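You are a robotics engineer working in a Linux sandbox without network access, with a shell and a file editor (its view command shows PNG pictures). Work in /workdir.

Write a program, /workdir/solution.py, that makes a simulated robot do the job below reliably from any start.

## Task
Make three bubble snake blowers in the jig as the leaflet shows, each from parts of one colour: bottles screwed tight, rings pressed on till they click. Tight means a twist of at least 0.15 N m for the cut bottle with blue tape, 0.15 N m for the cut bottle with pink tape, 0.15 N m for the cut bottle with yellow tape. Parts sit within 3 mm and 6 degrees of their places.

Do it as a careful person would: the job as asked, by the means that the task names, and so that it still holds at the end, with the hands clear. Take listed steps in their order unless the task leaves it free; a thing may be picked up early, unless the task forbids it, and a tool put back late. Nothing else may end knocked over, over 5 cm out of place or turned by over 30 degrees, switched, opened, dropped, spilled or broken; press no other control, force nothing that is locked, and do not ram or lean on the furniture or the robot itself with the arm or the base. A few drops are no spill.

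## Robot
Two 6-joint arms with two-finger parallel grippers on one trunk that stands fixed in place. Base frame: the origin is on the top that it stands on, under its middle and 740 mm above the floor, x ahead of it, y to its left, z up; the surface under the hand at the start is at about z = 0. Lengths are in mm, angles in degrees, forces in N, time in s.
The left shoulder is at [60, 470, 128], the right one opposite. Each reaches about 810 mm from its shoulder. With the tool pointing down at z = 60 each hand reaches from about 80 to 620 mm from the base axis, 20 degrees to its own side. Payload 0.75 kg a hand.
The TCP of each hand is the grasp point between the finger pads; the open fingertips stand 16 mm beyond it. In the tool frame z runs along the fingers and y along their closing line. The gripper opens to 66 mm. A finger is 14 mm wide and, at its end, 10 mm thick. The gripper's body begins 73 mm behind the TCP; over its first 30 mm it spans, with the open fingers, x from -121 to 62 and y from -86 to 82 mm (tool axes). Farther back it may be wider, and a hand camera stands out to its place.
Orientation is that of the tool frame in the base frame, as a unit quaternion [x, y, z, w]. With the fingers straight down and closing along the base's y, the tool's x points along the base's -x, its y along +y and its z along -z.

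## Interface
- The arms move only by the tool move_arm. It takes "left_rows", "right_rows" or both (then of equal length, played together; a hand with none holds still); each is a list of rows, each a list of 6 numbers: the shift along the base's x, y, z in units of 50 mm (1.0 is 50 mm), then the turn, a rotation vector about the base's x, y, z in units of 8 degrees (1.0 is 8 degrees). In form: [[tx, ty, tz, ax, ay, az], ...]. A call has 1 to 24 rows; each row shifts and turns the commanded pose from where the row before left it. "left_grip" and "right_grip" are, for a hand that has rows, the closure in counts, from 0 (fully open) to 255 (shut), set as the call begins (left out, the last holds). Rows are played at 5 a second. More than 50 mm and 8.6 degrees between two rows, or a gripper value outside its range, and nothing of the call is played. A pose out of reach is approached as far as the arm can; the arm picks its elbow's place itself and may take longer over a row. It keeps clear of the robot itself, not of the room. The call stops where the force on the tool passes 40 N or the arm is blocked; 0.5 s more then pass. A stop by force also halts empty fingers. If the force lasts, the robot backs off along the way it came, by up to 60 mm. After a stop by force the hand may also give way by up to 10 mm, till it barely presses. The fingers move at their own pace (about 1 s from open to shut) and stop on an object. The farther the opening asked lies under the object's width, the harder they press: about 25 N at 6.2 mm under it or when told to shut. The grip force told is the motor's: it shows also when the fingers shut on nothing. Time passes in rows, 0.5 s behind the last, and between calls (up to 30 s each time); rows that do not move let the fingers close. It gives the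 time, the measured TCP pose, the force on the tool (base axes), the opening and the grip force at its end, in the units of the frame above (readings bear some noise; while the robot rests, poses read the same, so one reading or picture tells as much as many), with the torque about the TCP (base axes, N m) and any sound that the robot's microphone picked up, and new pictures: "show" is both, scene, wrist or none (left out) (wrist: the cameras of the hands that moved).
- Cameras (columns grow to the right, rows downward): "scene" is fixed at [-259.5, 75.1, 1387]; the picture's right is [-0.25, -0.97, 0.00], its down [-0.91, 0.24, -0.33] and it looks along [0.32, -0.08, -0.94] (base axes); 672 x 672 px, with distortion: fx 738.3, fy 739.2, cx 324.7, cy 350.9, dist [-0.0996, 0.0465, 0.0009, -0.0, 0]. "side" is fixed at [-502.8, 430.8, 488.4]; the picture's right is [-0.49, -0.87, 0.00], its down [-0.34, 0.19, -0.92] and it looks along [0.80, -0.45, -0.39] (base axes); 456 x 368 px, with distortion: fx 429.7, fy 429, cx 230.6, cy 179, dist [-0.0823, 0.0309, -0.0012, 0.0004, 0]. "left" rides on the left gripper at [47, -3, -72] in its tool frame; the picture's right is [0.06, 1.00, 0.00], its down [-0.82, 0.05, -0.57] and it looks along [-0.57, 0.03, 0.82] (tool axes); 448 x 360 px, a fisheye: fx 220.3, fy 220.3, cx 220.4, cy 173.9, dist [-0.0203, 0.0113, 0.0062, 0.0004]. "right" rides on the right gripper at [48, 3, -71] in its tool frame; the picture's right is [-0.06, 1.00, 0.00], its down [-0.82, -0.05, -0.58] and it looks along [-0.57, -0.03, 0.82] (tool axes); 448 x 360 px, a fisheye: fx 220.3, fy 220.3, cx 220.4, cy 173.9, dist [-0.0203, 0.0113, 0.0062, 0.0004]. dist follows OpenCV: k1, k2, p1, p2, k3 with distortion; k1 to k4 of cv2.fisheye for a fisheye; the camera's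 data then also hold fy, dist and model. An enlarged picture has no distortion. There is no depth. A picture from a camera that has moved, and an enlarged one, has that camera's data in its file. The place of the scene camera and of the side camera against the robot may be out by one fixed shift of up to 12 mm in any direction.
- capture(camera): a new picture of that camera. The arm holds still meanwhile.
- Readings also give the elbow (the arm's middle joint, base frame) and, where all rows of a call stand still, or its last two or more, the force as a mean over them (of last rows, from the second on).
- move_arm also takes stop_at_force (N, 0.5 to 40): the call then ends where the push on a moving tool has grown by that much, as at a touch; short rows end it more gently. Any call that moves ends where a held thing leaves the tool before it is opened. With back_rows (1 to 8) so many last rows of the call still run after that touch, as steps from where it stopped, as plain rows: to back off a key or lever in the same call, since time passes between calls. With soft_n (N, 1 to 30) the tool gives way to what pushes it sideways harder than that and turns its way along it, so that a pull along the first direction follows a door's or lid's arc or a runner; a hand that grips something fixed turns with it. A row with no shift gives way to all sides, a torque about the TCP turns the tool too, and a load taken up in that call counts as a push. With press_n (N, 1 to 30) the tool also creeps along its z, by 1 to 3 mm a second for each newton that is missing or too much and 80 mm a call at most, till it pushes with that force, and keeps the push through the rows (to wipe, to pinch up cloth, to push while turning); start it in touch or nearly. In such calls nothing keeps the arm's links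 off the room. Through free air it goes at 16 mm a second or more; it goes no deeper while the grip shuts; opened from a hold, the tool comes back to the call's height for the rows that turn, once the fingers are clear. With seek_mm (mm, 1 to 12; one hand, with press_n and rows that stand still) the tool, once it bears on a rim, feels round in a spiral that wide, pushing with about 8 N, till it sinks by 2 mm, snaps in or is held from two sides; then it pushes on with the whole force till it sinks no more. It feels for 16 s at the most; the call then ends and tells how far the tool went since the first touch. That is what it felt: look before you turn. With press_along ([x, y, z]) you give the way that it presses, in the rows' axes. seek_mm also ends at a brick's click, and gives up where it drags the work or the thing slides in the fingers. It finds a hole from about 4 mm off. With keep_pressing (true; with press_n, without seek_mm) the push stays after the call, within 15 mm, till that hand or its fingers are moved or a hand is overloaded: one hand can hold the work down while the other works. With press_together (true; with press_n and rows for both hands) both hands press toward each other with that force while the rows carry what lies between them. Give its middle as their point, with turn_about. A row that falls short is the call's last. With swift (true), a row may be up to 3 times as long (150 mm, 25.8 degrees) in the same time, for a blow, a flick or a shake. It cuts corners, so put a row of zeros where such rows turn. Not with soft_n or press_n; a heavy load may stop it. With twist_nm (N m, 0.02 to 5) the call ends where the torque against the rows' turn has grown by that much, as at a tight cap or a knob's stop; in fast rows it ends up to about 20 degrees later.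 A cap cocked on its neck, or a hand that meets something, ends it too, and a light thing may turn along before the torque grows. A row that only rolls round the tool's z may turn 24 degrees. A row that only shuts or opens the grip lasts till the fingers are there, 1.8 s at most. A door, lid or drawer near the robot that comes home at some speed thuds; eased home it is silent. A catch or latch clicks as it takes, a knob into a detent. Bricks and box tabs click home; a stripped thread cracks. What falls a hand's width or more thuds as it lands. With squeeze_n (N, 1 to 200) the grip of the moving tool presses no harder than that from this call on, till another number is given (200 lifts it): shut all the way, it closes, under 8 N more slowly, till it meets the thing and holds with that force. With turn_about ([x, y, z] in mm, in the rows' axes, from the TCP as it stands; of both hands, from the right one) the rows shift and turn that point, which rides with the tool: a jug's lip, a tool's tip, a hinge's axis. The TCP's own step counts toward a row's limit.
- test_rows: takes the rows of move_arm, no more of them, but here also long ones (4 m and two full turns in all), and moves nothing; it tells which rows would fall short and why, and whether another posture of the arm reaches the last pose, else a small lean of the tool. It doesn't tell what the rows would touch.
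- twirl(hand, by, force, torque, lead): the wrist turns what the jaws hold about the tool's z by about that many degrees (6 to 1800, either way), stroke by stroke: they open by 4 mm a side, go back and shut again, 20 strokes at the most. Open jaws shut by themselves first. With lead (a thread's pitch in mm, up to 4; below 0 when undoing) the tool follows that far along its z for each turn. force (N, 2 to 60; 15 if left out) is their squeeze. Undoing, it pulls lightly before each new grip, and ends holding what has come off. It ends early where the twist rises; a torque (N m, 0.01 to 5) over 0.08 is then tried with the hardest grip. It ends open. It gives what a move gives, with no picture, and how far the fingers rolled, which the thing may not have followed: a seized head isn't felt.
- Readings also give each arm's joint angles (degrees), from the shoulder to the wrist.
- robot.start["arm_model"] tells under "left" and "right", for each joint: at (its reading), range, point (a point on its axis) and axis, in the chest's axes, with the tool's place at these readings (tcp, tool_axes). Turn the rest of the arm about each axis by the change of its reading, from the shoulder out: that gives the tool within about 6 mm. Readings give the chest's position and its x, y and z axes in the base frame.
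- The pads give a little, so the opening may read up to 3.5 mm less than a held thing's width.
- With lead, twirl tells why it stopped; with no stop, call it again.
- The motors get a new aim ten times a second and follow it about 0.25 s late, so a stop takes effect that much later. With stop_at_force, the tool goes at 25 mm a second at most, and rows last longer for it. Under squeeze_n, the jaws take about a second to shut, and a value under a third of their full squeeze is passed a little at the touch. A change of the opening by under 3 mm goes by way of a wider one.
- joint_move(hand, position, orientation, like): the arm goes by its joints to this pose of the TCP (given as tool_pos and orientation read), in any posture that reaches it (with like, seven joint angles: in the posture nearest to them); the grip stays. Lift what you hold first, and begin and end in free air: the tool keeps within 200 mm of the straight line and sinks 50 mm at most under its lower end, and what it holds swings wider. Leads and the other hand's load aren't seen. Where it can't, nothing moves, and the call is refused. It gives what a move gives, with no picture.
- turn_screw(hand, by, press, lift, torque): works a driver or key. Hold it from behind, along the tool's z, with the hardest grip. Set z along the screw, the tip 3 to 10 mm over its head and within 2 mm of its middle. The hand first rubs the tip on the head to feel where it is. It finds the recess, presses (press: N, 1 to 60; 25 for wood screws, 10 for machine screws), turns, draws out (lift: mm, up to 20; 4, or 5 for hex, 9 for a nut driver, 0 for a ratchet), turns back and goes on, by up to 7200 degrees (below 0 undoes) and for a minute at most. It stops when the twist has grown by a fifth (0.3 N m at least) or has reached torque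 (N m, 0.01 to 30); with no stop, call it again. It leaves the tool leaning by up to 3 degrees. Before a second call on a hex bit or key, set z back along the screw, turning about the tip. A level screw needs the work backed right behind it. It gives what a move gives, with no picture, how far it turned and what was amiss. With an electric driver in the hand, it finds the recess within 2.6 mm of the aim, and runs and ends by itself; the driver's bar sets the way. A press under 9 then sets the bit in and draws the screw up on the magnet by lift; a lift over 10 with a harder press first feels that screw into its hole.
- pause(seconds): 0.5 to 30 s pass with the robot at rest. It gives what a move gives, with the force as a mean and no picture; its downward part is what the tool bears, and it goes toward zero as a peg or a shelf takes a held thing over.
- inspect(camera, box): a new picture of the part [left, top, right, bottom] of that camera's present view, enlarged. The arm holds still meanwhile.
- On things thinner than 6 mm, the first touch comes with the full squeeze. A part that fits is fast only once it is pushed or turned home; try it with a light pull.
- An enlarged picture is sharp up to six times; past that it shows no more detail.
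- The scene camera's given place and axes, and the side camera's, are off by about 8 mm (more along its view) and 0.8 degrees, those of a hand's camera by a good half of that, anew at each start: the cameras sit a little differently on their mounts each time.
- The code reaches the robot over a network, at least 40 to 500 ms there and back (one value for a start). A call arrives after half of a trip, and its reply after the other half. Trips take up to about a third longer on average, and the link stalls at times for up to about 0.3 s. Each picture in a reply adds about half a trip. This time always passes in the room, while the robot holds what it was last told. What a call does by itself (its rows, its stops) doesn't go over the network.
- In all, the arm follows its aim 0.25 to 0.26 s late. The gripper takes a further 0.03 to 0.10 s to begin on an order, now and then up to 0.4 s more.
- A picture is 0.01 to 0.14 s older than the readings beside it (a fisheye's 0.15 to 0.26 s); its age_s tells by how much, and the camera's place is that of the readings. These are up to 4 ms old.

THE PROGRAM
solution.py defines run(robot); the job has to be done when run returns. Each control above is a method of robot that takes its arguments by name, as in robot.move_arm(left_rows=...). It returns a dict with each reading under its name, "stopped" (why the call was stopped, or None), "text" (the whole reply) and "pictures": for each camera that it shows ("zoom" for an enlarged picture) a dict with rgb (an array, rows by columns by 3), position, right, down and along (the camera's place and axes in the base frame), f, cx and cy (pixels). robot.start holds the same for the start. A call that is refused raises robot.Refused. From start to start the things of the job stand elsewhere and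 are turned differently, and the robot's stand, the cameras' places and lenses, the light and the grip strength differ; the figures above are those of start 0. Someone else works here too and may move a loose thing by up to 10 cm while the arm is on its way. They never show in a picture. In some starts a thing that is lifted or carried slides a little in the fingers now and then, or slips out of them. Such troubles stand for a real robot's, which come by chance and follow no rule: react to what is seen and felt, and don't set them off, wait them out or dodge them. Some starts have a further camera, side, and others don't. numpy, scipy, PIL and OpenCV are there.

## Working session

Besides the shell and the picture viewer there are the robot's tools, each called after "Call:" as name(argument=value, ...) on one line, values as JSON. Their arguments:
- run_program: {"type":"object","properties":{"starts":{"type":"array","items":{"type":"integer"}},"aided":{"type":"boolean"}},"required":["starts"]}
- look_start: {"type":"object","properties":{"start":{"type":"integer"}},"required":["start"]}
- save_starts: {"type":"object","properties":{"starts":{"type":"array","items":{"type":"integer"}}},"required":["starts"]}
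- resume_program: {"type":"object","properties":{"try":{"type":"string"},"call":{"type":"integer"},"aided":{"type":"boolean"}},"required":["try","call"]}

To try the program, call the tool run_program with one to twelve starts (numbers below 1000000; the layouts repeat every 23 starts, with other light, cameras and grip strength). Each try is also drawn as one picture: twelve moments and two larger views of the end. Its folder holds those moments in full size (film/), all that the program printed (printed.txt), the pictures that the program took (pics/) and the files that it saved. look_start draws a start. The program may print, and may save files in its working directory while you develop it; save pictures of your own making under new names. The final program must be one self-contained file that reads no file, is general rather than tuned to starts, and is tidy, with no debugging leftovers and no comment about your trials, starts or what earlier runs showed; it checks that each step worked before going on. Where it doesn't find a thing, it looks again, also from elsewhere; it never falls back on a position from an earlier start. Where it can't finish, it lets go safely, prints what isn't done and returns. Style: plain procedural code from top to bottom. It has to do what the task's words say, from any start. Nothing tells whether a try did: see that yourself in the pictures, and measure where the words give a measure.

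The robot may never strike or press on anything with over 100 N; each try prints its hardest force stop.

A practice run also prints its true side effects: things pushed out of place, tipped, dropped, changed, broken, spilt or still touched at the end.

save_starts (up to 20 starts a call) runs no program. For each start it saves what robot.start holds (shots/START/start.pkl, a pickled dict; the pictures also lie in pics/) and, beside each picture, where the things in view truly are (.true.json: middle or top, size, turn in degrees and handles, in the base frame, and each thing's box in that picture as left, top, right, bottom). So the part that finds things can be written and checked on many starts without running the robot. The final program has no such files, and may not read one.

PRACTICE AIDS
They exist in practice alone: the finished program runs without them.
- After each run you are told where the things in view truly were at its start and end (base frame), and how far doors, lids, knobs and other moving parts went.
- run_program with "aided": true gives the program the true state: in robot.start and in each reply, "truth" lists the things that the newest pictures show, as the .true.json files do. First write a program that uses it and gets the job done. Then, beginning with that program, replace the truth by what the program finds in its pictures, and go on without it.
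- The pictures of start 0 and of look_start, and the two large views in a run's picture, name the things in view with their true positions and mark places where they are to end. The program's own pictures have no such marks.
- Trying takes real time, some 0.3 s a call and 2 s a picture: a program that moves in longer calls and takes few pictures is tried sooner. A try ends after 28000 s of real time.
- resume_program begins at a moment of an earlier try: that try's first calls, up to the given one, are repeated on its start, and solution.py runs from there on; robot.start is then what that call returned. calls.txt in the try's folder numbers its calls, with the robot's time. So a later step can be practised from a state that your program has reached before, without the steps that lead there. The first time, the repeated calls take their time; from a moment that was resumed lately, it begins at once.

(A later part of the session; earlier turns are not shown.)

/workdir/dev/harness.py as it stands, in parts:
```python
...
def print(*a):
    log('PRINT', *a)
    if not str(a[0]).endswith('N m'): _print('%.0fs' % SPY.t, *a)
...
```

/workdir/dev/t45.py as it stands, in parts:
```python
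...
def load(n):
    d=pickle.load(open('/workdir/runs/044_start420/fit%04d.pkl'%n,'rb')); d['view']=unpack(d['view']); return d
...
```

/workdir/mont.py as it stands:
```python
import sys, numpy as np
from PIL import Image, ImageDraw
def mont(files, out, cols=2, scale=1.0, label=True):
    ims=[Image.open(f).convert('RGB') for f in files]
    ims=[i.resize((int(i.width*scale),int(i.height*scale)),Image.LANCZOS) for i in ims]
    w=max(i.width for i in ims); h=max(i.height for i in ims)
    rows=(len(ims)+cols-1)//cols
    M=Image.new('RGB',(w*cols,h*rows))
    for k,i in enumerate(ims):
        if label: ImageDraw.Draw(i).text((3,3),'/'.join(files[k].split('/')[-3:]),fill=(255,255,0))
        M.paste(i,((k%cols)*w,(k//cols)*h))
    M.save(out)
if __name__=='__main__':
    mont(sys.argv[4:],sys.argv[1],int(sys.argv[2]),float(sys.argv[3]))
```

```bash
cd /workdir; ls runs/046_start506 runs/046_start506/film; ls runs/046_start506/pics | wc -l; wc -l runs/046_start506/calls.txt; tail -130 runs/046_start506/calls.txt | cut -c1-260
```

```text
runs/046_start506:
calls.txt
film
film.png
pics
printed.txt
solution.py

runs/046_start506/film:
00_0s.png
01_69s.png
02_93s.png
03_138s.png
04_209s.png
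05_260s.png
06_371s.png
07_464s.png
08_651s.png
09_908s.png
10_1009s.png
11_1126s.png
182
647 runs/046_start506/calls.txt
518 942.7 s inspect
519 946.2 s move_arm
520 946.9 s move_arm
521 947.0 s inspect
522 954.1 s move_arm
523 955.0 s move_arm
524 955.8 s move_arm
525 956.6 s move_arm
526 956.6 s inspect
527 960.1 s move_arm
528 960.9 s move_arm
529 961.6 s move_arm
530 962.4 s move_arm
531 963.3 s move_arm
532 964.3 s move_arm
533 965.0 s move_arm
534 966.0 s move_arm
535 967.6 s move_arm
536 968.3 s move_arm
537 968.4 s inspect
538 971.6 s move_arm
539 973.3 s move_arm
540 974.3 s move_arm
541 975.0 s move_arm
542 975.1 s inspect
543 976.4 s move_arm
544 977.2 s move_arm
545 978.4 s move_arm
546 979.1 s move_arm
547 980.5 s move_arm
548 982.0 s move_arm
549 987.5 s move_arm
550 988.5 s move_arm
551 989.2 s move_arm
552 989.3 s inspect
553 994.1 s move_arm
554 995.0 s move_arm
555 995.8 s move_arm
556 995.8 s inspect
557 1000.7 s move_arm
558 1001.5 s move_arm
559 1002.2 s move_arm
560 1002.3 s inspect
561 1008.9 s move_arm
562 1009.8 s move_arm
563 1010.6 s move_arm
564 1011.5 s move_arm
565 1011.5 s inspect
566 1013.0 s move_arm
567 1013.8 s move_arm
568 1014.6 s move_arm
569 1015.5 s move_arm
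570 1016.5 s move_arm
571 1017.2 s move_arm
572 1018.2 s move_arm
573 1019.8 s move_arm
574 1020.5 s move_arm
575 1020.6 s inspect
576 1023.5 s move_arm
577 1024.3 s move_arm
578 1025.1 s move_arm
579 1025.2 s inspect
580 1026.5 s move_arm
581 1027.3 s move_arm
582 1028.4 s move_arm
583 1029.2 s move_arm
584 1030.8 s move_arm
585 1032.3 s move_arm
586 1037.6 s move_arm
587 1038.5 s move_arm
588 1039.3 s move_arm
589 1039.3 s inspect
590 1043.7 s move_arm
591 1044.5 s move_arm
592 1044.5 s inspect
593 1049.0 s move_arm
594 1049.9 s move_arm
595 1050.7 s move_arm
596 1050.8 s inspect
597 1059.1 s move_arm
598 1060.0 s move_arm
599 1060.8 s move_arm
600 1061.5 s move_arm
601 1061.6 s inspect
602 1063.1 s move_arm
603 1063.9 s move_arm
604 1065.1 s move_arm
605 1066.0 s move_arm
606 1066.8 s move_arm
607 1067.7 s move_arm
608 1069.3 s move_arm
609 1070.0 s move_arm
610 1070.1 s inspect
611 1073.6 s move_arm
612 1074.5 s move_arm
613 1075.2 s move_arm
614 1075.3 s inspect
615 1076.6 s move_arm
616 1077.4 s move_arm
617 1078.5 s move_arm
618 1079.3 s move_arm
619 1080.1 s move_arm
620 1081.6 s move_arm
621 1083.2 s move_arm
622 1087.4 s move_arm
623 1088.4 s move_arm
624 1089.2 s move_arm
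625 1089.2 s inspect
626 1093.5 s move_arm
627 1094.2 s move_arm
628 1094.3 s inspect
629 1098.8 s move_arm
630 1099.5 s move_arm
631 1099.6 s inspect
632 1108.0 s move_arm
633 1108.9 s move_arm
634 1109.7 s move_arm
635 1110.4 s move_arm
636 1110.5 s inspect
637 1112.0 s move_arm
638 1112.8 s move_arm
639 1114.0 s move_arm
640 1114.9 s move_arm
641 1115.7 s move_arm
642 1116.6 s move_arm
643 1118.2 s move_arm
644 1118.9 s move_arm
645 1119.0 s inspect
646 1125.2 s move_arm
647 1126.1 s move_arm
```

View /workdir/runs/046_start506/film.png

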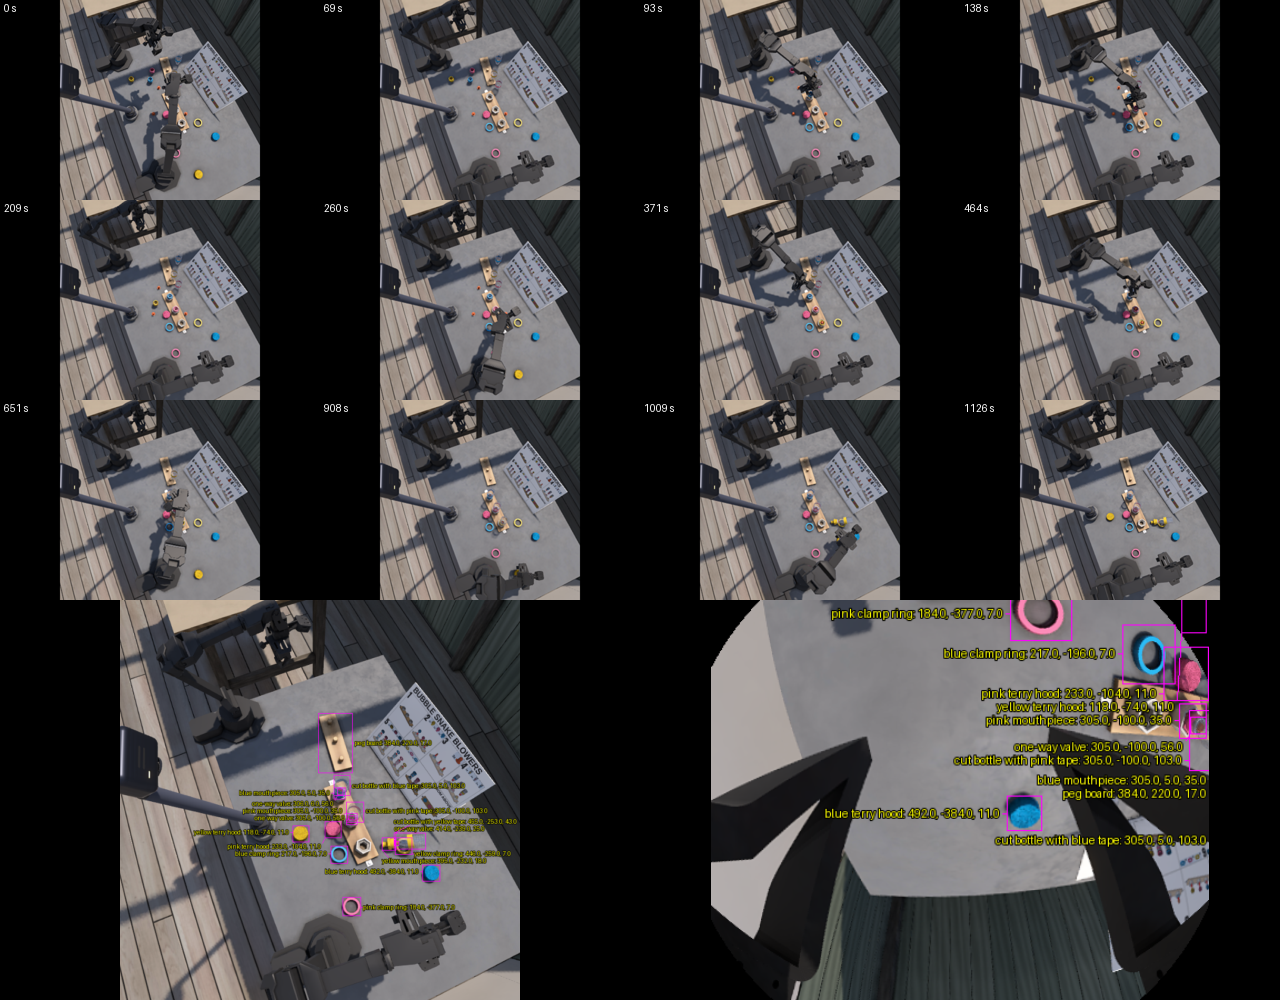

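```bash
cd /workdir && sed -n 480,520p runs/046_start506/calls.txt | tr '\n' ';'; echo; ls runs/046_start506/pics | tail -62 | tr '\n' ' '; cat runs/046_start506/printed.txt; grep -n "^def " src/*.py | cut -c1-110
```

```text
480 890.5 s move_arm;481 891.5 s move_arm;482 892.5 s move_arm;483 893.5 s move_arm;484 894.5 s move_arm;485 896.4 s move_arm;486 898.9 s move_arm;487 903.0 s move_arm;488 904.2 s move_arm;489 905.0 s move_arm;490 905.0 s inspect;491 906.4 s move_arm;492 907.1 s move_arm;493 908.3 s move_arm;494 909.0 s move_arm;495 910.6 s move_arm;496 912.2 s move_arm;497 918.6 s move_arm;498 920.0 s move_arm;499 920.9 s move_arm;500 921.7 s move_arm;501 921.7 s inspect;502 924.4 s move_arm;503 925.3 s move_arm;504 926.1 s move_arm;505 926.8 s move_arm;506 926.9 s inspect;507 928.2 s move_arm;508 929.2 s move_arm;509 930.5 s move_arm;510 932.6 s move_arm;511 934.0 s move_arm;512 935.8 s move_arm;513 936.8 s move_arm;514 937.5 s move_arm;515 937.6 s inspect;516 941.9 s move_arm;517 942.7 s move_arm;518 942.7 s inspect;519 946.2 s move_arm;520 946.9 s move_arm;
466_zoom.json 466_zoom.png 476_zoom.json 476_zoom.png 483_zoom.json 483_zoom.png 493_zoom.json 493_zoom.png 499_zoom.json 499_zoom.png 537_zoom.json 537_zoom.png 549_zoom.json 549_zoom.png 554_zoom.json 554_zoom.png 563_zoom.json 563_zoom.png 566_zoom.json 566_zoom.png 569_zoom.json 569_zoom.png 575_zoom.json 575_zoom.png 586_zoom.json 586_zoom.png 591_zoom.json 591_zoom.png 601_zoom.json 601_zoom.png 605_zoom.json 605_zoom.png 609_zoom.json 609_zoom.png 615_zoom.json 615_zoom.png 625_zoom.json 625_zoom.png 629_zoom.json 629_zoom.png 639_zoom.json 639_zoom.png 642_zoom.json 642_zoom.png 646_zoom.json 646_zoom.png 651_zoom.json 651_zoom.png 661_zoom.json 661_zoom.png 665_zoom.json 665_zoom.png 676_zoom.json 676_zoom.png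 679_zoom.json 679_zoom.png 682_zoom.json 682_zoom.png 687_zoom.json 687_zoom.png 696_zoom.json 696_zoom.png blue bottle: turned by 761 degrees, to a twist of 0.21 N m
pink bottle: turned by 774 degrees, to a twist of 0.37 N m
yellow bottle: turned by 746 degrees, to a twist of 0.32 N m
the place for the yellow hood is not to be seen
the place for the yellow hood is not to be seen
the place for the yellow hood is not to be seen
the place for the yellow hood is not to be seen
Not done: blue hood, pink hood, yellow hood, blue ring, pink ring, yellow ring
src/a_geometry.py:28:def unit(v):
src/a_geometry.py:33:def rot(vector):
src/a_geometry.py:37:def rotvec(R):
src/a_geometry.py:41:def pose(R=np.eye(3), p=(0, 0, 0)):
src/a_geometry.py:47:def shift(x=0., y=0., z=0.):
src/a_geometry.py:51:def spin(angle):
src/a_geometry.py:55:def apply(T, points):
src/a_geometry.py:59:def nudge(T, step, pivot):
src/a_geometry.py:65:def bearing(v):
src/a_geometry.py:69:def lean(T):
src/a_geometry.py:74:def levelled(T):
src/a_geometry.py:78:def pointing(p, heading=0., tilt=0.):
src/a_geometry.py:83:def links(hand, q):
src/a_geometry.py:92:def forward(hand, q):
src/a_geometry.py:96:def inverse(hand, T):
src/a_geometry.py:112:def read_pose(reply, hand):
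src/a_geometry.py:117:def read_joints(reply, hand):
src/a_geometry.py:124:def view_of(picture):
src/a_geometry.py:132:def fisheye(view, angle):
src/a_geometry.py:136:def project(view, points):
src/a_geometry.py:149:def rays(view, pixels):
src/a_geometry.py:160:def eye_of(view):
src/a_geometry.py:164:def scale_at(view, point):
src/a_geometry.py:169:def at_height(view, pixel, z):
src/a_geometry.py:174:def mesh(*axes):
src/a_geometry.py:178:def sample(image, pixels, outside=0.):
src/a_geometry.py:185:def shown(view, pixels):
src/b_shapes.py:3:def circle(radius, z, count, x=0.):
src/b_shapes.py:8:def oblong(x0, x1, y0, y1, z):
src/b_shapes.py:12:def prism(low, high, colour):
src/b_shapes.py:19:def hexagon(z0, z1, apothem, colour, bore=0., x=0.):
src/b_shapes.py:27:def tube(z0, z1, radius, colour, top=None, bore=0., x=0.):
src/b_shapes.py:37:def shape_of(kind, colour):
src/b_shapes.py:51:def finger_shape(width, whole=False):
src/b_shapes.py:62:def board(length, width, height):
src/b_shapes.py:66:def socket_at(x):
src/b_shapes.py:78:def middle_of(shape):
src/b_shapes.py:84:def crossing(solid, origin, D, grow):
src/b_shapes.py:100:def first_hit(shape, eye, points, grow=0.):
src/b_shapes.py:113:def along_lines(A, B, step):
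src/b_shapes.py:121:def edges_of(solid, eye, step):
src/b_shapes.py:142:def visible_edges(shape, eye, step):
src/c_vision.py:8:def blurred(view, sigma):
src/c_vision.py:14:def standing_out(image, size):
src/c_vision.py:19:def likeness(view, colour):
src/c_vision.py:41:def silhouette(view, shape, T, corner, size, step=1):
src/c_vision.py:61:def mask_out(view, shape, T, margin=2):
src/c_vision.py:71:def overlap(view, shape, T, slide=0):
src/c_vision.py:99:def edge_peaks(view, pixels, normals, offsets, colours, top):
src/c_vision.py:128:def edge_terms(view, edges, T, pivot, sigma, hidden):
src/c_vision.py:148:def fit(views, shape, prior, spread, reach, hidden=None):
src/d_map.py:20:def height_of(kind):
src/d_map.py:24:def radius_of(kind):
src/d_map.py:28:def centre_of(thing):
src/d_map.py:34:def lowest(kind, T):
src/d_map.py:39:def turned_over(kind, T):
src/d_map.py:43:def on_table(kind, R, spot=(0, 0)):
src/d_map.py:49:def patches(view, colour):
src/d_map.py:60:def guesses(view, pixel, size, parts, attitudes):
src/d_map.py:74:def collar_seen(views, T):
src/d_map.py:85:def fit_part(views, guess, spread, reach):
src/d_map.py:98:def sightings(view):
src/d_map.py:113:def true_camera(arm, view):
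src/d_map.py:117:def calibrate(arms, views):
src/d_map.py:161:def find_fingers(arm, views):
src/d_map.py:169:def mask_fingers(arm, view):
src/d_map.py:177:def hand_view(arm, reply, picture):
src/e_find.py:1:def in_sight(views, thing, count=5):
src/e_find.py:10:def judge(views, guess, fallen=False):
src/e_find.py:29:def tidied(T):
src/e_find.py:34:def covers(thing, view, pixel):
src/e_find.py:39:def find_parts(views, wanted, known, hints=(), fallen=()):
src/e_furniture.py:1:def averaged(views, feature, points):
src/e_furniture.py:11:def find_boards(views):
src/e_furniture.py:40:def find_leaflet(views):
src/f_motion.py:11:def skin(profile, step, margin=0.):
src/f_motion.py:19:def slab(low, high, step, margin=0.):
src/f_motion.py:29:def moved(T, points):
src/f_motion.py:41:def furniture_skin(job):
src/f_motion.py:49:def obstacles(job, *leave_out):
src/f_motion.py:54:def hand_room(tool, width, points):
src/f_motion.py:67:def body_room(T, length, radius, points):
src/f_motion.py:74:def part_room(kind, T, points):
src/f_motion.py:78:def arm_room(hand, q, width, points):
src/f_motion.py:85:def joints_for(arm, T):
src/f_motion.py:91:def tcp_offset(arm):
src/f_motion.py:95:def tool_of(arm):
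src/f_motion.py:100:def heading_to(arm, point):
src/f_motion.py:104:def home_of(hand):
src/f_motion.py:108:def between(a, b, step):
src/f_motion.py:112:def other_arm(job, arm):
src/f_motion.py:116:def room_gauge(job, arm):
src/f_motion.py:132:def waypoints(arm, ends):
src/f_motion.py:145:def shortest(nodes, clear):
src/f_motion.py:165:def route(job, arm, goal):
src/f_motion.py:185:def play_at(q):
src/f_motion.py:190:def take_reading(job, reply):
src/f_motion.py:197:def push_of(arm):
src/f_motion.py:202:def rows_for(arm, path):
src/f_motion.py:216:def drive(job, paths, show=False, touching=False, **options):
src/f_motion.py:241:def reaching(arm, T):
src/f_motion.py:251:def line_to(arm, goal, step):
src/f_motion.py:259:def glide(job, arm, goal, step=10., **options):
src/f_motion.py:263:def settle(job, arm, goal, point=(0, 0, 0), within=.8):
src/f_motion.py:282:def travel(job, arm, goal, **options):
src/f_motion.py:294:def vantage(job, arm, tool, pivot):
src/f_motion.py:304:def set_fingers(job, arm, width, squeeze=200, **options):
src/f_motion.py:309:def look(job, arm, reply=None):
src/g_plan.py:19:def part_for(kind, colour):
src/g_plan.py:23:def placed(job, kind, colour):
src/g_plan.py:28:def seat_of(job, kind, colour):
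src/g_plan.py:33:def width_at(kind, height):
src/g_plan.py:37:def opening_for(width):
src/g_plan.py:41:def grasp_of(height, tilt, heading):
src/g_plan.py:46:def strain(arm, kind, width, tool, points):
src/g_plan.py:66:def covered(kind, T, points, margin):
src/g_plan.py:72:def place_for(job, thing, T, socket=None, gone=()):
src/g_plan.py:81:def strains_at(place, arm, height, tilt):
src/g_plan.py:93:def best_move(job, start, goal):
src/g_plan.py:112:def cheapest(moves):
src/g_plan.py:116:def best_way(job, start, goal, *stops):
src/g_plan.py:126:def free_spots(job, kind):
src/g_plan.py:140:def resting_places(job, thing):
src/g_plan.py:150:def least_strain(job, place):
src/g_plan.py:158:def gap_to(thing, point):
src/g_plan.py:163:def hindrance(job, thing, place, waiting):
src/g_plan.py:174:def ends_for(job, thing, colour):
src/g_plan.py:180:def next_move(job, thing, colour=None, waiting=()):
src/g_plan.py:199:def plan(job, steps):
src/h_survey.py:8:def new_job(robot):
src/h_survey.py:16:def tour(job, stations, height):
src/h_survey.py:33:def survey(job):
src/h_survey.py:55:def look_round(job, arm, point):
src/h_survey.py:66:def go_home(job):
src/h_survey.py:71:def send_home(job, arm):
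src/h_survey.py:76:def forget(job, thing):
src/h_survey.py:80:def missing(job):
src/h_survey.py:87:def search(job):
src/i_skills.py:3:def camera_of(arm):
src/i_skills.py:7:def outline_of(thing):
src/i_skills.py:12:def zoom(job, arm, point, radius):
src/i_skills.py:26:def behind(shape, T):
src/i_skills.py:31:def behind_bearer(kind, seat):
src/i_skills.py:38:def around(T, distance):
src/i_skills.py:43:def right_way_round(view, T):
src/i_skills.py:55:def hexagon_turned(view, shape, T, spread):
src/i_skills.py:62:def find_closely(job, arm, part, starts, spread, hidden=None, least=.34):
src/i_skills.py:87:def measure_in_hand(job, arm):
src/i_skills.py:113:def name_of(thing):
src/i_skills.py:117:def holding(arm):
src/i_skills.py:121:def lose(job, arm, thing):
src/i_skills.py:129:def take_hold(job, arm, thing, span):
src/i_skills.py:137:def pick(job, move):
src/i_skills.py:164:def lift(job, arm, height):
src/i_skills.py:170:def let_go(job, arm):
src/i_skills.py:179:def bring_over(job, arm, seat):
src/i_skills.py:185:def hold_over(job, arm, seat, height):
src/i_skills.py:189:def height_over(arm, seat):
src/i_skills.py:193:def lower(job, arm, seat, height):
src/i_skills.py:199:def set_down(job, arm, place):
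src/i_skills.py:221:def roll_left(hand, q):
src/i_skills.py:226:def twist_of(arm):
src/i_skills.py:231:def upright_at(arm, point, angle=0.):
src/i_skills.py:236:def turn(job, arm, seat, angle, step, **options):
src/i_skills.py:243:def open_wide(job, arm):
src/i_skills.py:250:def wind_back(job, arm, bottle, seat):
src/i_skills.py:261:def tighten(job, arm, seat):
src/i_skills.py:274:def screw(job, arm, seat):
src/i_skills.py:304:def sighting_places(job, arm, goal):
src/i_skills.py:321:def sight_seat(job, arm, colour, goal, attempt):
src/i_skills.py:343:def push_home(job, arm, seat):
src/i_skills.py:357:def grip_serves(job, move, seat):
src/i_skills.py:366:def stays_at(job, arm, thing, seat, least):
src/i_skills.py:380:def leans(job, arm, valve, seat):
src/i_skills.py:395:def install(job, move):
src/j_job.py:3:def put_away(job, arm):
src/j_job.py:19:def look_after(job, arm, thing):
src/j_job.py:37:def free_hands(job):
src/j_job.py:45:def open_steps(job):
src/j_job.py:51:def advance(job):
src/j_job.py:73:def assemble(job):
src/j_job.py:86:def clear_hands(job):
src/j_job.py:94:def run(robot):
```

```bash
cd /workdir && P=runs/046_start506/pics; python3 mont.py tmp/m506.png 4 0.7 $P/499_zoom.png $P/537_zoom.png $P/549_zoom.png $P/554_zoom.png $P/563_zoom.png $P/566_zoom.png $P/569_zoom.png $P/575_zoom.png; for n in 499 537 549 554 563 566 569; do python3 -c "
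import json;d=json.load(open('$P/${n}_zoom.json'));print($n,{k:d[k] for k in d if k in('position','along','camera','t','f')})"; done; cat src/i_skills.py
```

```text
499 {'position': [352.6, -200.7, 264.6], 'along': [-0.5711, -0.1142, -0.8129], 'f': 350.3}
537 {'position': [226.1, -550.0, 136.1], 'along': [0.5332, -0.1819, -0.8262], 'f': 522.3}
549 {'position': [267.0, -189.8, 276.5], 'along': [0.3865, 0.3977, -0.8322], 'f': 429.4}
554 {'position': [279.6, -239.3, 272.2], 'along': [0.3803, 0.4079, -0.8301], 'f': 332.9}
563 {'position': [330.4, -251.1, 278.5], 'along': [0.3629, 0.3838, -0.8492], 'f': 431.1}
566 {'position': [273.9, -204.7, 289.4], 'along': [0.3667, 0.378, -0.85], 'f': 510.0}
569 {'position': [272.9, -205.0, 319.1], 'along': [0.366, 0.3791, -0.8499], 'f': 621.2}
# ---------------------------------------------------------------- looking closely

def camera_of(arm):
    return forward(arm['hand'], arm['q']) @ arm['on_tool'] @ arm['mount']


def outline_of(thing):
    """Solids that hold a whole thing."""
    return [tube(50, 116, 24, ''), tube(0, 50, 14, '', top=24)] if thing['part'][0] == 'bottle' else SHAPES[thing['part']]


def zoom(job, arm, point, radius):
    """The hand camera's enlarged view of what lies within radius of a point, once the arm has come to rest."""
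    drive(job, {arm['hand']: []}, touching=True)
    lens = dict(arm['lens'], T=camera_of(arm))
    size = np.array(lens['blind'].shape[::-1])
    half = np.clip(radius * scale_at(lens, point), 35, size.min() / 2 - 1)
    centre = np.clip(project(lens, point), half, size - 1 - half)
    reply = job['robot'].inspect(camera=arm['hand'], box=[int(edge) for edge in np.r_[centre - half, centre + half]])
    view = hand_view(arm, arm['reply'], reply['pictures']['zoom'])
    arm['on_tool'] = view['on_tool']
    mask_fingers(arm, view)
    return view


def behind(shape, T):
    """A test for the points that a shape hides."""
    return lambda view, X: first_hit(shape, apply(inv(T), eye_of(view)), apply(inv(T), X), -.3)[0] < .99


def behind_bearer(kind, seat):
    """A test for the points of a part at its seat that its socket or its cup hides."""
    if kind not in ('mouthpiece', 'valve'):
        return None
    return behind(SOCKET if kind == 'mouthpiece' else shape_of('mouthpiece', ''), seat @ shift(z=-SEATS[kind]))


def around(T, distance):
    """A pose and four more to either side of it."""
    return [T] + [shift(*point) @ T for point in circle(distance, 0, 4)]


def right_way_round(view, T):
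    """A hood's pose, told from its turned-over twin: its top is rough cloth, its inside smooth."""
    facing = unit(eye_of(view) - T[:3, 3]) @ T[:3, 2]
    near = T if facing > 0 else turned_over('hood', T)
    pixels = project(view, apply(near, np.vstack([circle(radius, 22, 3 * radius) for radius in range(4, 21, 2)])))
    seen = shown(view, pixels)
    if abs(facing) < .4 or seen.mean() < .4:
        return T
    fine, coarse = (np.log(blurred(view, round(size * scale_at(view, T[:3, 3]), 1)).max(-1) + 20) for size in (.2, .7))
    return near if np.median(np.abs(sample(fine - coarse, pixels))[seen]) > .018 else turned_over('hood', near)


def hexagon_turned(view, shape, T, spread):
    """A mouthpiece's pose, or a turned one that suits the view better: fingertips that catch its corners turn it."""
    fits = [fit([view], shape, T @ spin(angle), spread, 3) for angle in (0, 15, 30, -15)]
    best = max(fits, key=lambda result: result[1])[0]
    return fit([view], shape, best, spread, 3)[0] if abs(bearing((inv(T) @ best)[:, 0])) > 7 else T


def find_closely(job, arm, part, starts, spread, hidden=None, least=.34):
    """The pose of a part that is near one of the start poses, or None if it is not there."""
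    shape, ribbed = SHAPES[part], part[0] == 'bottle'
    middle, extent = (UP * 85, 30) if ribbed else middle_of(shape)
    view = zoom(job, arm, apply(starts[0], middle), 1.1 * extent + 11)
    if arm['held'] and arm['held']['part'] != part:
        mask_out(view, outline_of(arm['held']), arm['held']['T'], 3)
    best, merit = None, least
    for start in starts:
        for reach in (6, 3):
            T, support = fit([view], shape + RIBS * ribbed, start, spread, reach, hidden)
            match = overlap(view, shape, T)[0]
            score = max(2.5 * support, (match + 2.5 * support) / 2) if ribbed else (match + support) / 2
            score -= .03 * max(0, norm(apply(T, middle) - apply(start, middle)) - 9)
            if score > merit:
                best, merit = T, score + .02
        if merit > .68:
            break
    if best is not None and part[0] == 'hood':
        return right_way_round(view, best)
    if best is not None and part[0] == 'mouthpiece' and not hidden:
        return hexagon_turned(view, shape, best, spread)
    return best


def measure_in_hand(job, arm):
    """Find how the held part lies in the fingers, between which it may have slid or swung; False if it isn't seen."""
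    drive(job, {arm['hand']: []}, touching=True)
    thing, tool = arm['held'], tool_of(arm)
    x, y, z = tool[:3, :3].T
    slides = [(0, 0, 0), (0, 8, 0), (0, -8, 0), (7, 0, 0), (-7, 0, 0)] + [(0, 0, angle) for angle in (9, -9, 17, -17, 26, -26)]
    starts = [nudge(thing['T'], np.r_[a * x + b * z, angle * y], apply(tool, PADS)) for a, b, angle in slides]
    axes = np.kron(np.eye(2), tool[:3, :3])

    def dented(_, X):
        return norm(X[:, None] - apply(tool, [[0, 24, 8], [0, -24, 8]]), axis=-1).min(1) < 24

    spread = axes @ np.diag(np.square([3, 2, 3, 1, 2.5, 3])) @ axes.T
    T = find_closely(job, arm, thing['part'], starts, spread, dented if thing['part'][0] == 'bottle' else None)
    if not holding(arm):
        raise RuntimeError('the %s has slipped out of the fingers' % name_of(thing))
    if T is not None:
        thing['T'], arm['grip'] = T, inv(tool_of(arm)) @ T
    return T is not None


# ---------------------------------------------------------------- picking up and putting down

SQUEEZES = {'mouthpiece': 20, 'valve': 12, 'bottle': 10, 'hood': 12, 'ring': 20}


def name_of(thing):
    return '%s %s' % thing['part'][::-1]


def holding(arm):
    return arm['held'] is not None and -7 < arm['width'] - arm['span'] < 2.5


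def lose(job, arm, thing):
    """Note that a thing's place is no longer known."""
    forget(job, thing)
    job['lost'] = arm, centre_of(thing)
    if thing.get('handled') and thing['part'][0] != 'bottle':
        job['fallen'].add(thing['part'])


def take_hold(job, arm, thing, span):
    arm.update(held=thing, span=span, grip=inv(tool_of(arm)) @ thing['T'])
    thing['handled'] = True
    set_fingers(job, arm, 0, SQUEEZES[thing['part'][0]])
    if not holding(arm):
        raise RuntimeError('the fingers did not close on the %s' % name_of(thing))


def pick(job, move):
    """Look at a thing from just above and lift it; False if it has shifted so far that the move needs new thought."""
    arm, thing = move['arm'], move['thing']
    kind, planned = thing['part'][0], thing['T']
    send_home(job, other_arm(job, arm))
    set_fingers(job, arm, opening_for(move['width']))
    travel(job, arm, shift(z=RISES[kind]) @ planned @ move['grasp'])
    spread = [5, 5, 2, .3, .3, 5] if lean(planned) < 1e-3 else [5, 5, 2, 3, 3, 3]
    T = find_closely(job, arm, thing['part'], around(planned, 8), spread)
    if T is None:
        lose(job, arm, thing)
        raise RuntimeError('the %s is not where it was' % name_of(thing))
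    tool = T @ move['grasp']
    if norm(tool[:3, 3] - (planned @ move['grasp'])[:3, 3]) > 9 or norm(rotvec((inv(planned) @ T)[:3, :3])) > 15:
        thing['T'] = tidied(T)
        return False
    thing['T'] = T
    settle(job, arm, shift(z=RISES[kind] - 12) @ tool, within=3)
    settle(job, arm, tool, within=1.3)
    if norm(tool_of(arm)[:3, 3] - tool[:3, 3]) > 5:
        lift(job, arm, RISES[kind])
        raise RuntimeError('the fingers did not get down round the %s' % name_of(thing))
    take_hold(job, arm, thing, move['width'])
    lift(job, arm, RISES[kind])
    return True


def lift(job, arm, height):
    """Raise the hand straight up, by as much of the height as it reaches."""
    goals = [shift(z=share * height) @ tool_of(arm) for share in (1, .8, .6, .4)]
    glide(job, arm, next((goal for goal in goals if joints_for(arm, goal) is not None), goals[-1]), 8)


def let_go(job, arm):
    """Ease off, open the fingers and lift the hand."""
    kind = arm['held']['part'][0]
    drive(job, {arm['hand']: [arm['q']]}, touching=True)
    arm['held'] = None
    set_fingers(job, arm, min(66, max(arm['span'], arm['width']) + 12))
    lift(job, arm, RISES[kind])


def bring_over(job, arm, seat):
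    """Take the held part over its seat and measure it there; False if it isn't seen."""
    travel(job, arm, shift(z=RISES[arm['held']['part'][0]] - 2) @ seat @ inv(arm['grip']))
    return measure_in_hand(job, arm)


def hold_over(job, arm, seat, height):
    settle(job, arm, shift(z=height) @ seat @ inv(arm['grip']), arm['grip'][:3, 3])


def height_over(arm, seat):
    return arm['held']['T'][2, 3] - seat[2, 3]


def lower(job, arm, seat, height):
    """Aim the held part at a height over its seat; gives the height it has got to."""
    glide(job, arm, shift(z=height) @ seat @ inv(arm['grip']), 3, touching=True)
    return height_over(arm, seat)


def set_down(job, arm, place):
    """Put the held part on the table, and look where it has come to rest."""
    thing = arm['held']
    bring_over(job, arm, place)
    hold_over(job, arm, place, 10)
    for height in (3, -3):
        lower(job, arm, place, height)
    place = shift(*(thing['T'] - place)[:2, 3], -lowest(thing['part'][0], place)) @ place
    let_go(job, arm)
    T = find_closely(job, arm, thing['part'], around(place, 8), [5, 5, 2, 1, 1, 4])
    if T is None:
        lose(job, arm, thing)
    else:
        thing['T'] = tidied(T)


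# ---------------------------------------------------------------- screwing a bottle in

ROLL = 140  # how far the wrist rolls to either side
PRESS = dict(press_n=4, press_along=[0, 0, -1])  # keeps the mouthpiece down in its socket


def roll_left(hand, q):
    """How far the wrist can still roll clockwise."""
    return ROLL + SIDE[hand] * q[5]


def twist_of(arm):
    """The torque against a clockwise turn of the hand."""
    return -read_pose(arm['reply'], arm['hand'])[:3, 2] @ arm['reply'][arm['hand'] + '_ft_torque']


def upright_at(arm, point, angle=0.):
    """The pose of the upright hand with its pads at a point, turned clockwise by an angle."""
    return pointing(point, bearing(-tool_of(arm)[:3, 0]) - angle) @ shift(*-PADS)


def turn(job, arm, seat, angle, step, **options):
    """Turn the hand clockwise about the axis of a seat, at its present height."""
    point = np.r_[seat[:2, 3], apply(tool_of(arm), PADS)[2]]
    angles = np.linspace(0, angle, int(np.ceil(abs(angle) / step)) + 1)[1:]
    return drive(job, {arm['hand']: [reaching(arm, upright_at(arm, point, a)) for a in angles]}, **options)


def open_wide(job, arm):
    """Opening ends the push of a pressing hand, and with it the aim's lead."""
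    arm['held'] = None
    set_fingers(job, arm, 62)
    arm['lead'] = np.zeros(6)


def wind_back(job, arm, bottle, seat):
    """Take a new grip on the bottle with the wrist at the start of its roll."""
    point = apply(seat, UP * (GRIP_HEIGHTS['bottle'] + 2))
    open_wide(job, arm)
    glide(job, arm, upright_at(arm, point + 12 * UP))
    turn(job, arm, seat, roll_left(arm['hand'], arm['q']) - 2 * ROLL, 8)
    settle(job, arm, upright_at(arm, point), within=1.5)
    bottle['T'] = seat
    take_hold(job, arm, bottle, arm['span'])


def tighten(job, arm, seat):
    """Turn on in small steps; True once the twist has twice been well over what is asked.

    The light squeeze lets the fingers slip before the thread would strip."""
    twists = [0.]
    while len(twists) < (20 if max(twists[-4:]) > .13 else 9) and roll_left(arm['hand'], arm['q']) > -14:
        turn(job, arm, seat, 2, 1, **PRESS)
        twists.append(twist_of(arm))
        if min(twists[-1], max(twists[:-1])) > .2:
            return True
    return False


def screw(job, arm, seat):
    """Turn the held bottle down its thread, stroke by stroke, and let go of it once it is tight."""
    bottle, turned = arm['held'], 0.
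    for _ in range(30):
        if roll_left(arm['hand'], arm['q']) < 12:
            wind_back(job, arm, bottle, seat)
        before = roll_left(arm['hand'], arm['q'])
        reply = turn(job, arm, seat, min(before, 100), 5, twist_nm=.2, **PRESS)
        tight = (reply['stopped'] or twist_of(arm) > .15) and tighten(job, arm, seat)
        turned += before - roll_left(arm['hand'], arm['q'])
        if tight:
            print('%s: turned by %.0f degrees, to a twist of %.2f N m' % (name_of(bottle), turned, twist_of(arm)))
            open_wide(job, arm)
            lift(job, arm, 55)
            return True
        if turned > 1400:
            break
    return False


# ---------------------------------------------------------------- fitting a part

# heights over the seat: where a part is still free, what the hand then aims at in turn, and where the part is home
ENTRIES = {'mouthpiece': 25, 'valve': 19, 'bottle': 29, 'hood': 25, 'ring': 16}
AIMS = {'mouthpiece': (11, 1, -3, -7), 'valve': (8, 1, -3), 'bottle': (12, 3, -2), 'hood': (12, 0, -5), 'ring': (6, 0, -4, -9, -16, -23)}
HOME = {'mouthpiece': 4, 'valve': 7, 'bottle': 9, 'hood': 5, 'ring': 1.3}
# the aim in one attempt after another, outward and across: a sinking hand drifts toward its shoulder
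OFFSETS = [(.7, 0), (1.8, 0), (-.5, 0), (.7, 1.3), (.7, -1.3)]


def sighting_places(job, arm, goal):
    """Joint angles from which the hand camera sees past the held part to its goal, the best first."""
    held, room = arm['held'], room_gauge(job, arm)
    lens = dict(arm['lens'], T=camera_of(arm), on_tool=arm['on_tool'], width=arm['width'], blind=0 * arm['lens']['blind'])
    mask_fingers(arm, lens)
    mask_out(lens, outline_of(held), held['T'], 3)
    rim, camera, options = apply(goal, circle(28, 15, 20)), inv(held['T']) @ lens['T'], []
    for distance, rise in itertools.product((20, 35, 50), (15, 30, 55)):
        for offset in circle(distance, ENTRIES[held['part'][0]] + rise, 12):
            T = shift(*offset) @ goal
            share = shown(lens, project(dict(lens, T=T @ camera), rim)).mean()
            if held['part'][0] == 'hood' and norm((T @ camera - goal)[:2, 3]) < 33:  # a bottle shows little along its axis
                share -= .2
            options.append(((distance + rise) / 400 - share, joints_for(arm, T @ inv(arm['grip']))))
    return (q for _, q in sorted(options, key=lambda option: option[0]) if q is not None and q[2] > 35 and room(q) > 8)


def sight_seat(job, arm, colour, goal, attempt):
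    """Look past the held part at what it goes onto; gives its seat as this hand finds it."""
    kind = arm['held']['part'][0]
    bearer, base = placed(job, BEARERS.get(kind), colour), goal @ shift(z=-SEATS[kind])
    looks = 0
    for looks, q in enumerate(itertools.islice(sighting_places(job, arm, goal), attempt, attempt + 15, 5), 1):
        travel(job, arm, q)
        if bearer:
            T = find_closely(job, arm, bearer['part'], around(bearer['T'], 5), [4, 4, 2, .3, .3, 3],
                             behind_bearer(bearer['part'][0], bearer['T']))
        else:
            view = zoom(job, arm, goal[:3, 3] + UP * 20, 44)
            mask_out(view, outline_of(arm['held']), arm['held']['T'], 3)
            fits = [fit([view], SOCKET, start, [4, 4, 2, .2, .2, .4], 4) for start in around(base, 5)]
            T = max(((T, support) for T, support in fits if support > .15), key=lambda f: f[1], default=[None])[0]
        if T is not None:
            return shift(*(T - base)[:3, 3]) @ goal
    if kind == 'ring' and looks > 1:  # a hood only lies on its bottle, and can come off again
        lose(job, arm, bearer)
    raise RuntimeError('the place for the %s is not to be seen' % name_of(arm['held']))


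def push_home(job, arm, seat):
    """Lower the held part onto its seat, without leaning on it where it catches; gives whether it went home."""
    kind, job['heard'] = arm['held']['part'][0], ''
    for aim in AIMS[kind]:
        height = lower(job, arm, seat, aim)
        clicked = 'snap' in job['heard'] or 'click' in job['heard']
        aside = norm((arm['held']['T'] - seat)[:2, 3]) > 5.5
        if clicked if kind == 'ring' else aim < 4 and height < HOME[kind] and not aside:
            return True
        if aside or height > max(HOME[kind] + 2, aim + (2.5 if push_of(arm) > FRICTION else 8)):
            break
    return False


def grip_serves(job, move, seat):
    """Whether the held part still lies about as it was picked up, or else the hand has room to make up for it."""
    arm, thing = move['arm'], move['thing']
    if norm(rotvec((arm['grip'] @ move['grasp'])[:3, :3])) < 8:
        return True
    points = place_for(job, thing, seat, move['socket'])['points']
    return strain(arm, thing['part'][0], arm['span'], seat @ inv(arm['grip']), points) < 30


def stays_at(job, arm, thing, seat, least):
    """Look whether a thing that was let go of is at its seat; if it seems not to be, look again from elsewhere."""
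    tool, middle = tool_of(arm), centre_of(dict(thing, T=seat))
    for angle in (0, 50, -50):
        q = vantage(job, arm, nudge(tool, np.r_[15 * UP, angle * UP], middle), middle) if angle else None
        if q is not None:
            travel(job, arm, q)
        T = find_closely(job, arm, thing['part'], around(seat, 4), [3, 3, 1.5, 1, 1, 4], behind_bearer(thing['part'][0], seat), least)
        sight = unit(middle - camera_of(arm)[:3, 3])
        if T is not None and norm(np.cross(centre_of(dict(thing, T=T)) - middle, sight)) < 4.5:
            return True
    return False


def leans(job, arm, valve, seat):
    """Look whether a valve leans in its cup; if it does, its pose is noted."""
    def best_fit(starts, slack):
        return max((fit([view], SHAPES[valve['part']], start, [3, 3, 1.5, slack, slack, 4], reach, behind_bearer('valve', seat))
                    for start in starts for reach in (6, 3)), key=lambda result: result[1])

    middle = apply(seat, 12 * UP)
    view = zoom(job, arm, middle, 25)
    T, support = best_fit([nudge(seat, np.r_[3.5 * side + 4.5 * UP, 38 * np.cross(UP, side)], middle) for side in circle(1, 0, 8)], 4)
    if lean(T) < 20 or support < best_fit(around(seat, 4), 1)[1] + .12:
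        return False
    valve['T'] = T
    return True


def install(job, move):
    """Fit the held part to its blower, and check it."""
    arm, thing, colour, goal = move['arm'], move['thing'], move['socket'], move['goal']
    kind = thing['part'][0]
    if kind == 'bottle':
        goal = goal @ spin(2 * ROLL - roll_left(arm['hand'], reaching(arm, goal @ move['grasp'])))
    for attempt, offset in enumerate(OFFSETS):
        seat = sight_seat(job, arm, colour, goal, attempt)
        thing['bound'] = colour, seat
        aim = shift(*spin(heading_to(arm, seat[:3, 3]))[:2, :2] @ offset) @ seat
        if not bring_over(job, arm, aim) or not grip_serves(job, move, aim):
            raise RuntimeError('the %s has shifted in the fingers' % name_of(thing))
        hold_over(job, arm, aim, ENTRIES[kind])
        if push_home(job, arm, aim) and (kind != 'bottle' or screw(job, arm, seat)):
            break
        lift(job, arm, RISES[kind] - height_over(arm, seat))
    else:
        raise RuntimeError('the %s does not go home' % name_of(thing))
    if arm['held']:
        let_go(job, arm)
    thing['T'] = goal
    seated = kind in ('bottle', 'ring') or stays_at(job, arm, thing, seat, .28)  # the twist or the click has told
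    if kind == 'valve' and leans(job, arm, thing, seat) or not seated:
        raise RuntimeError('the %s does not sit right' % name_of(thing))
    thing['socket'] = colour
```

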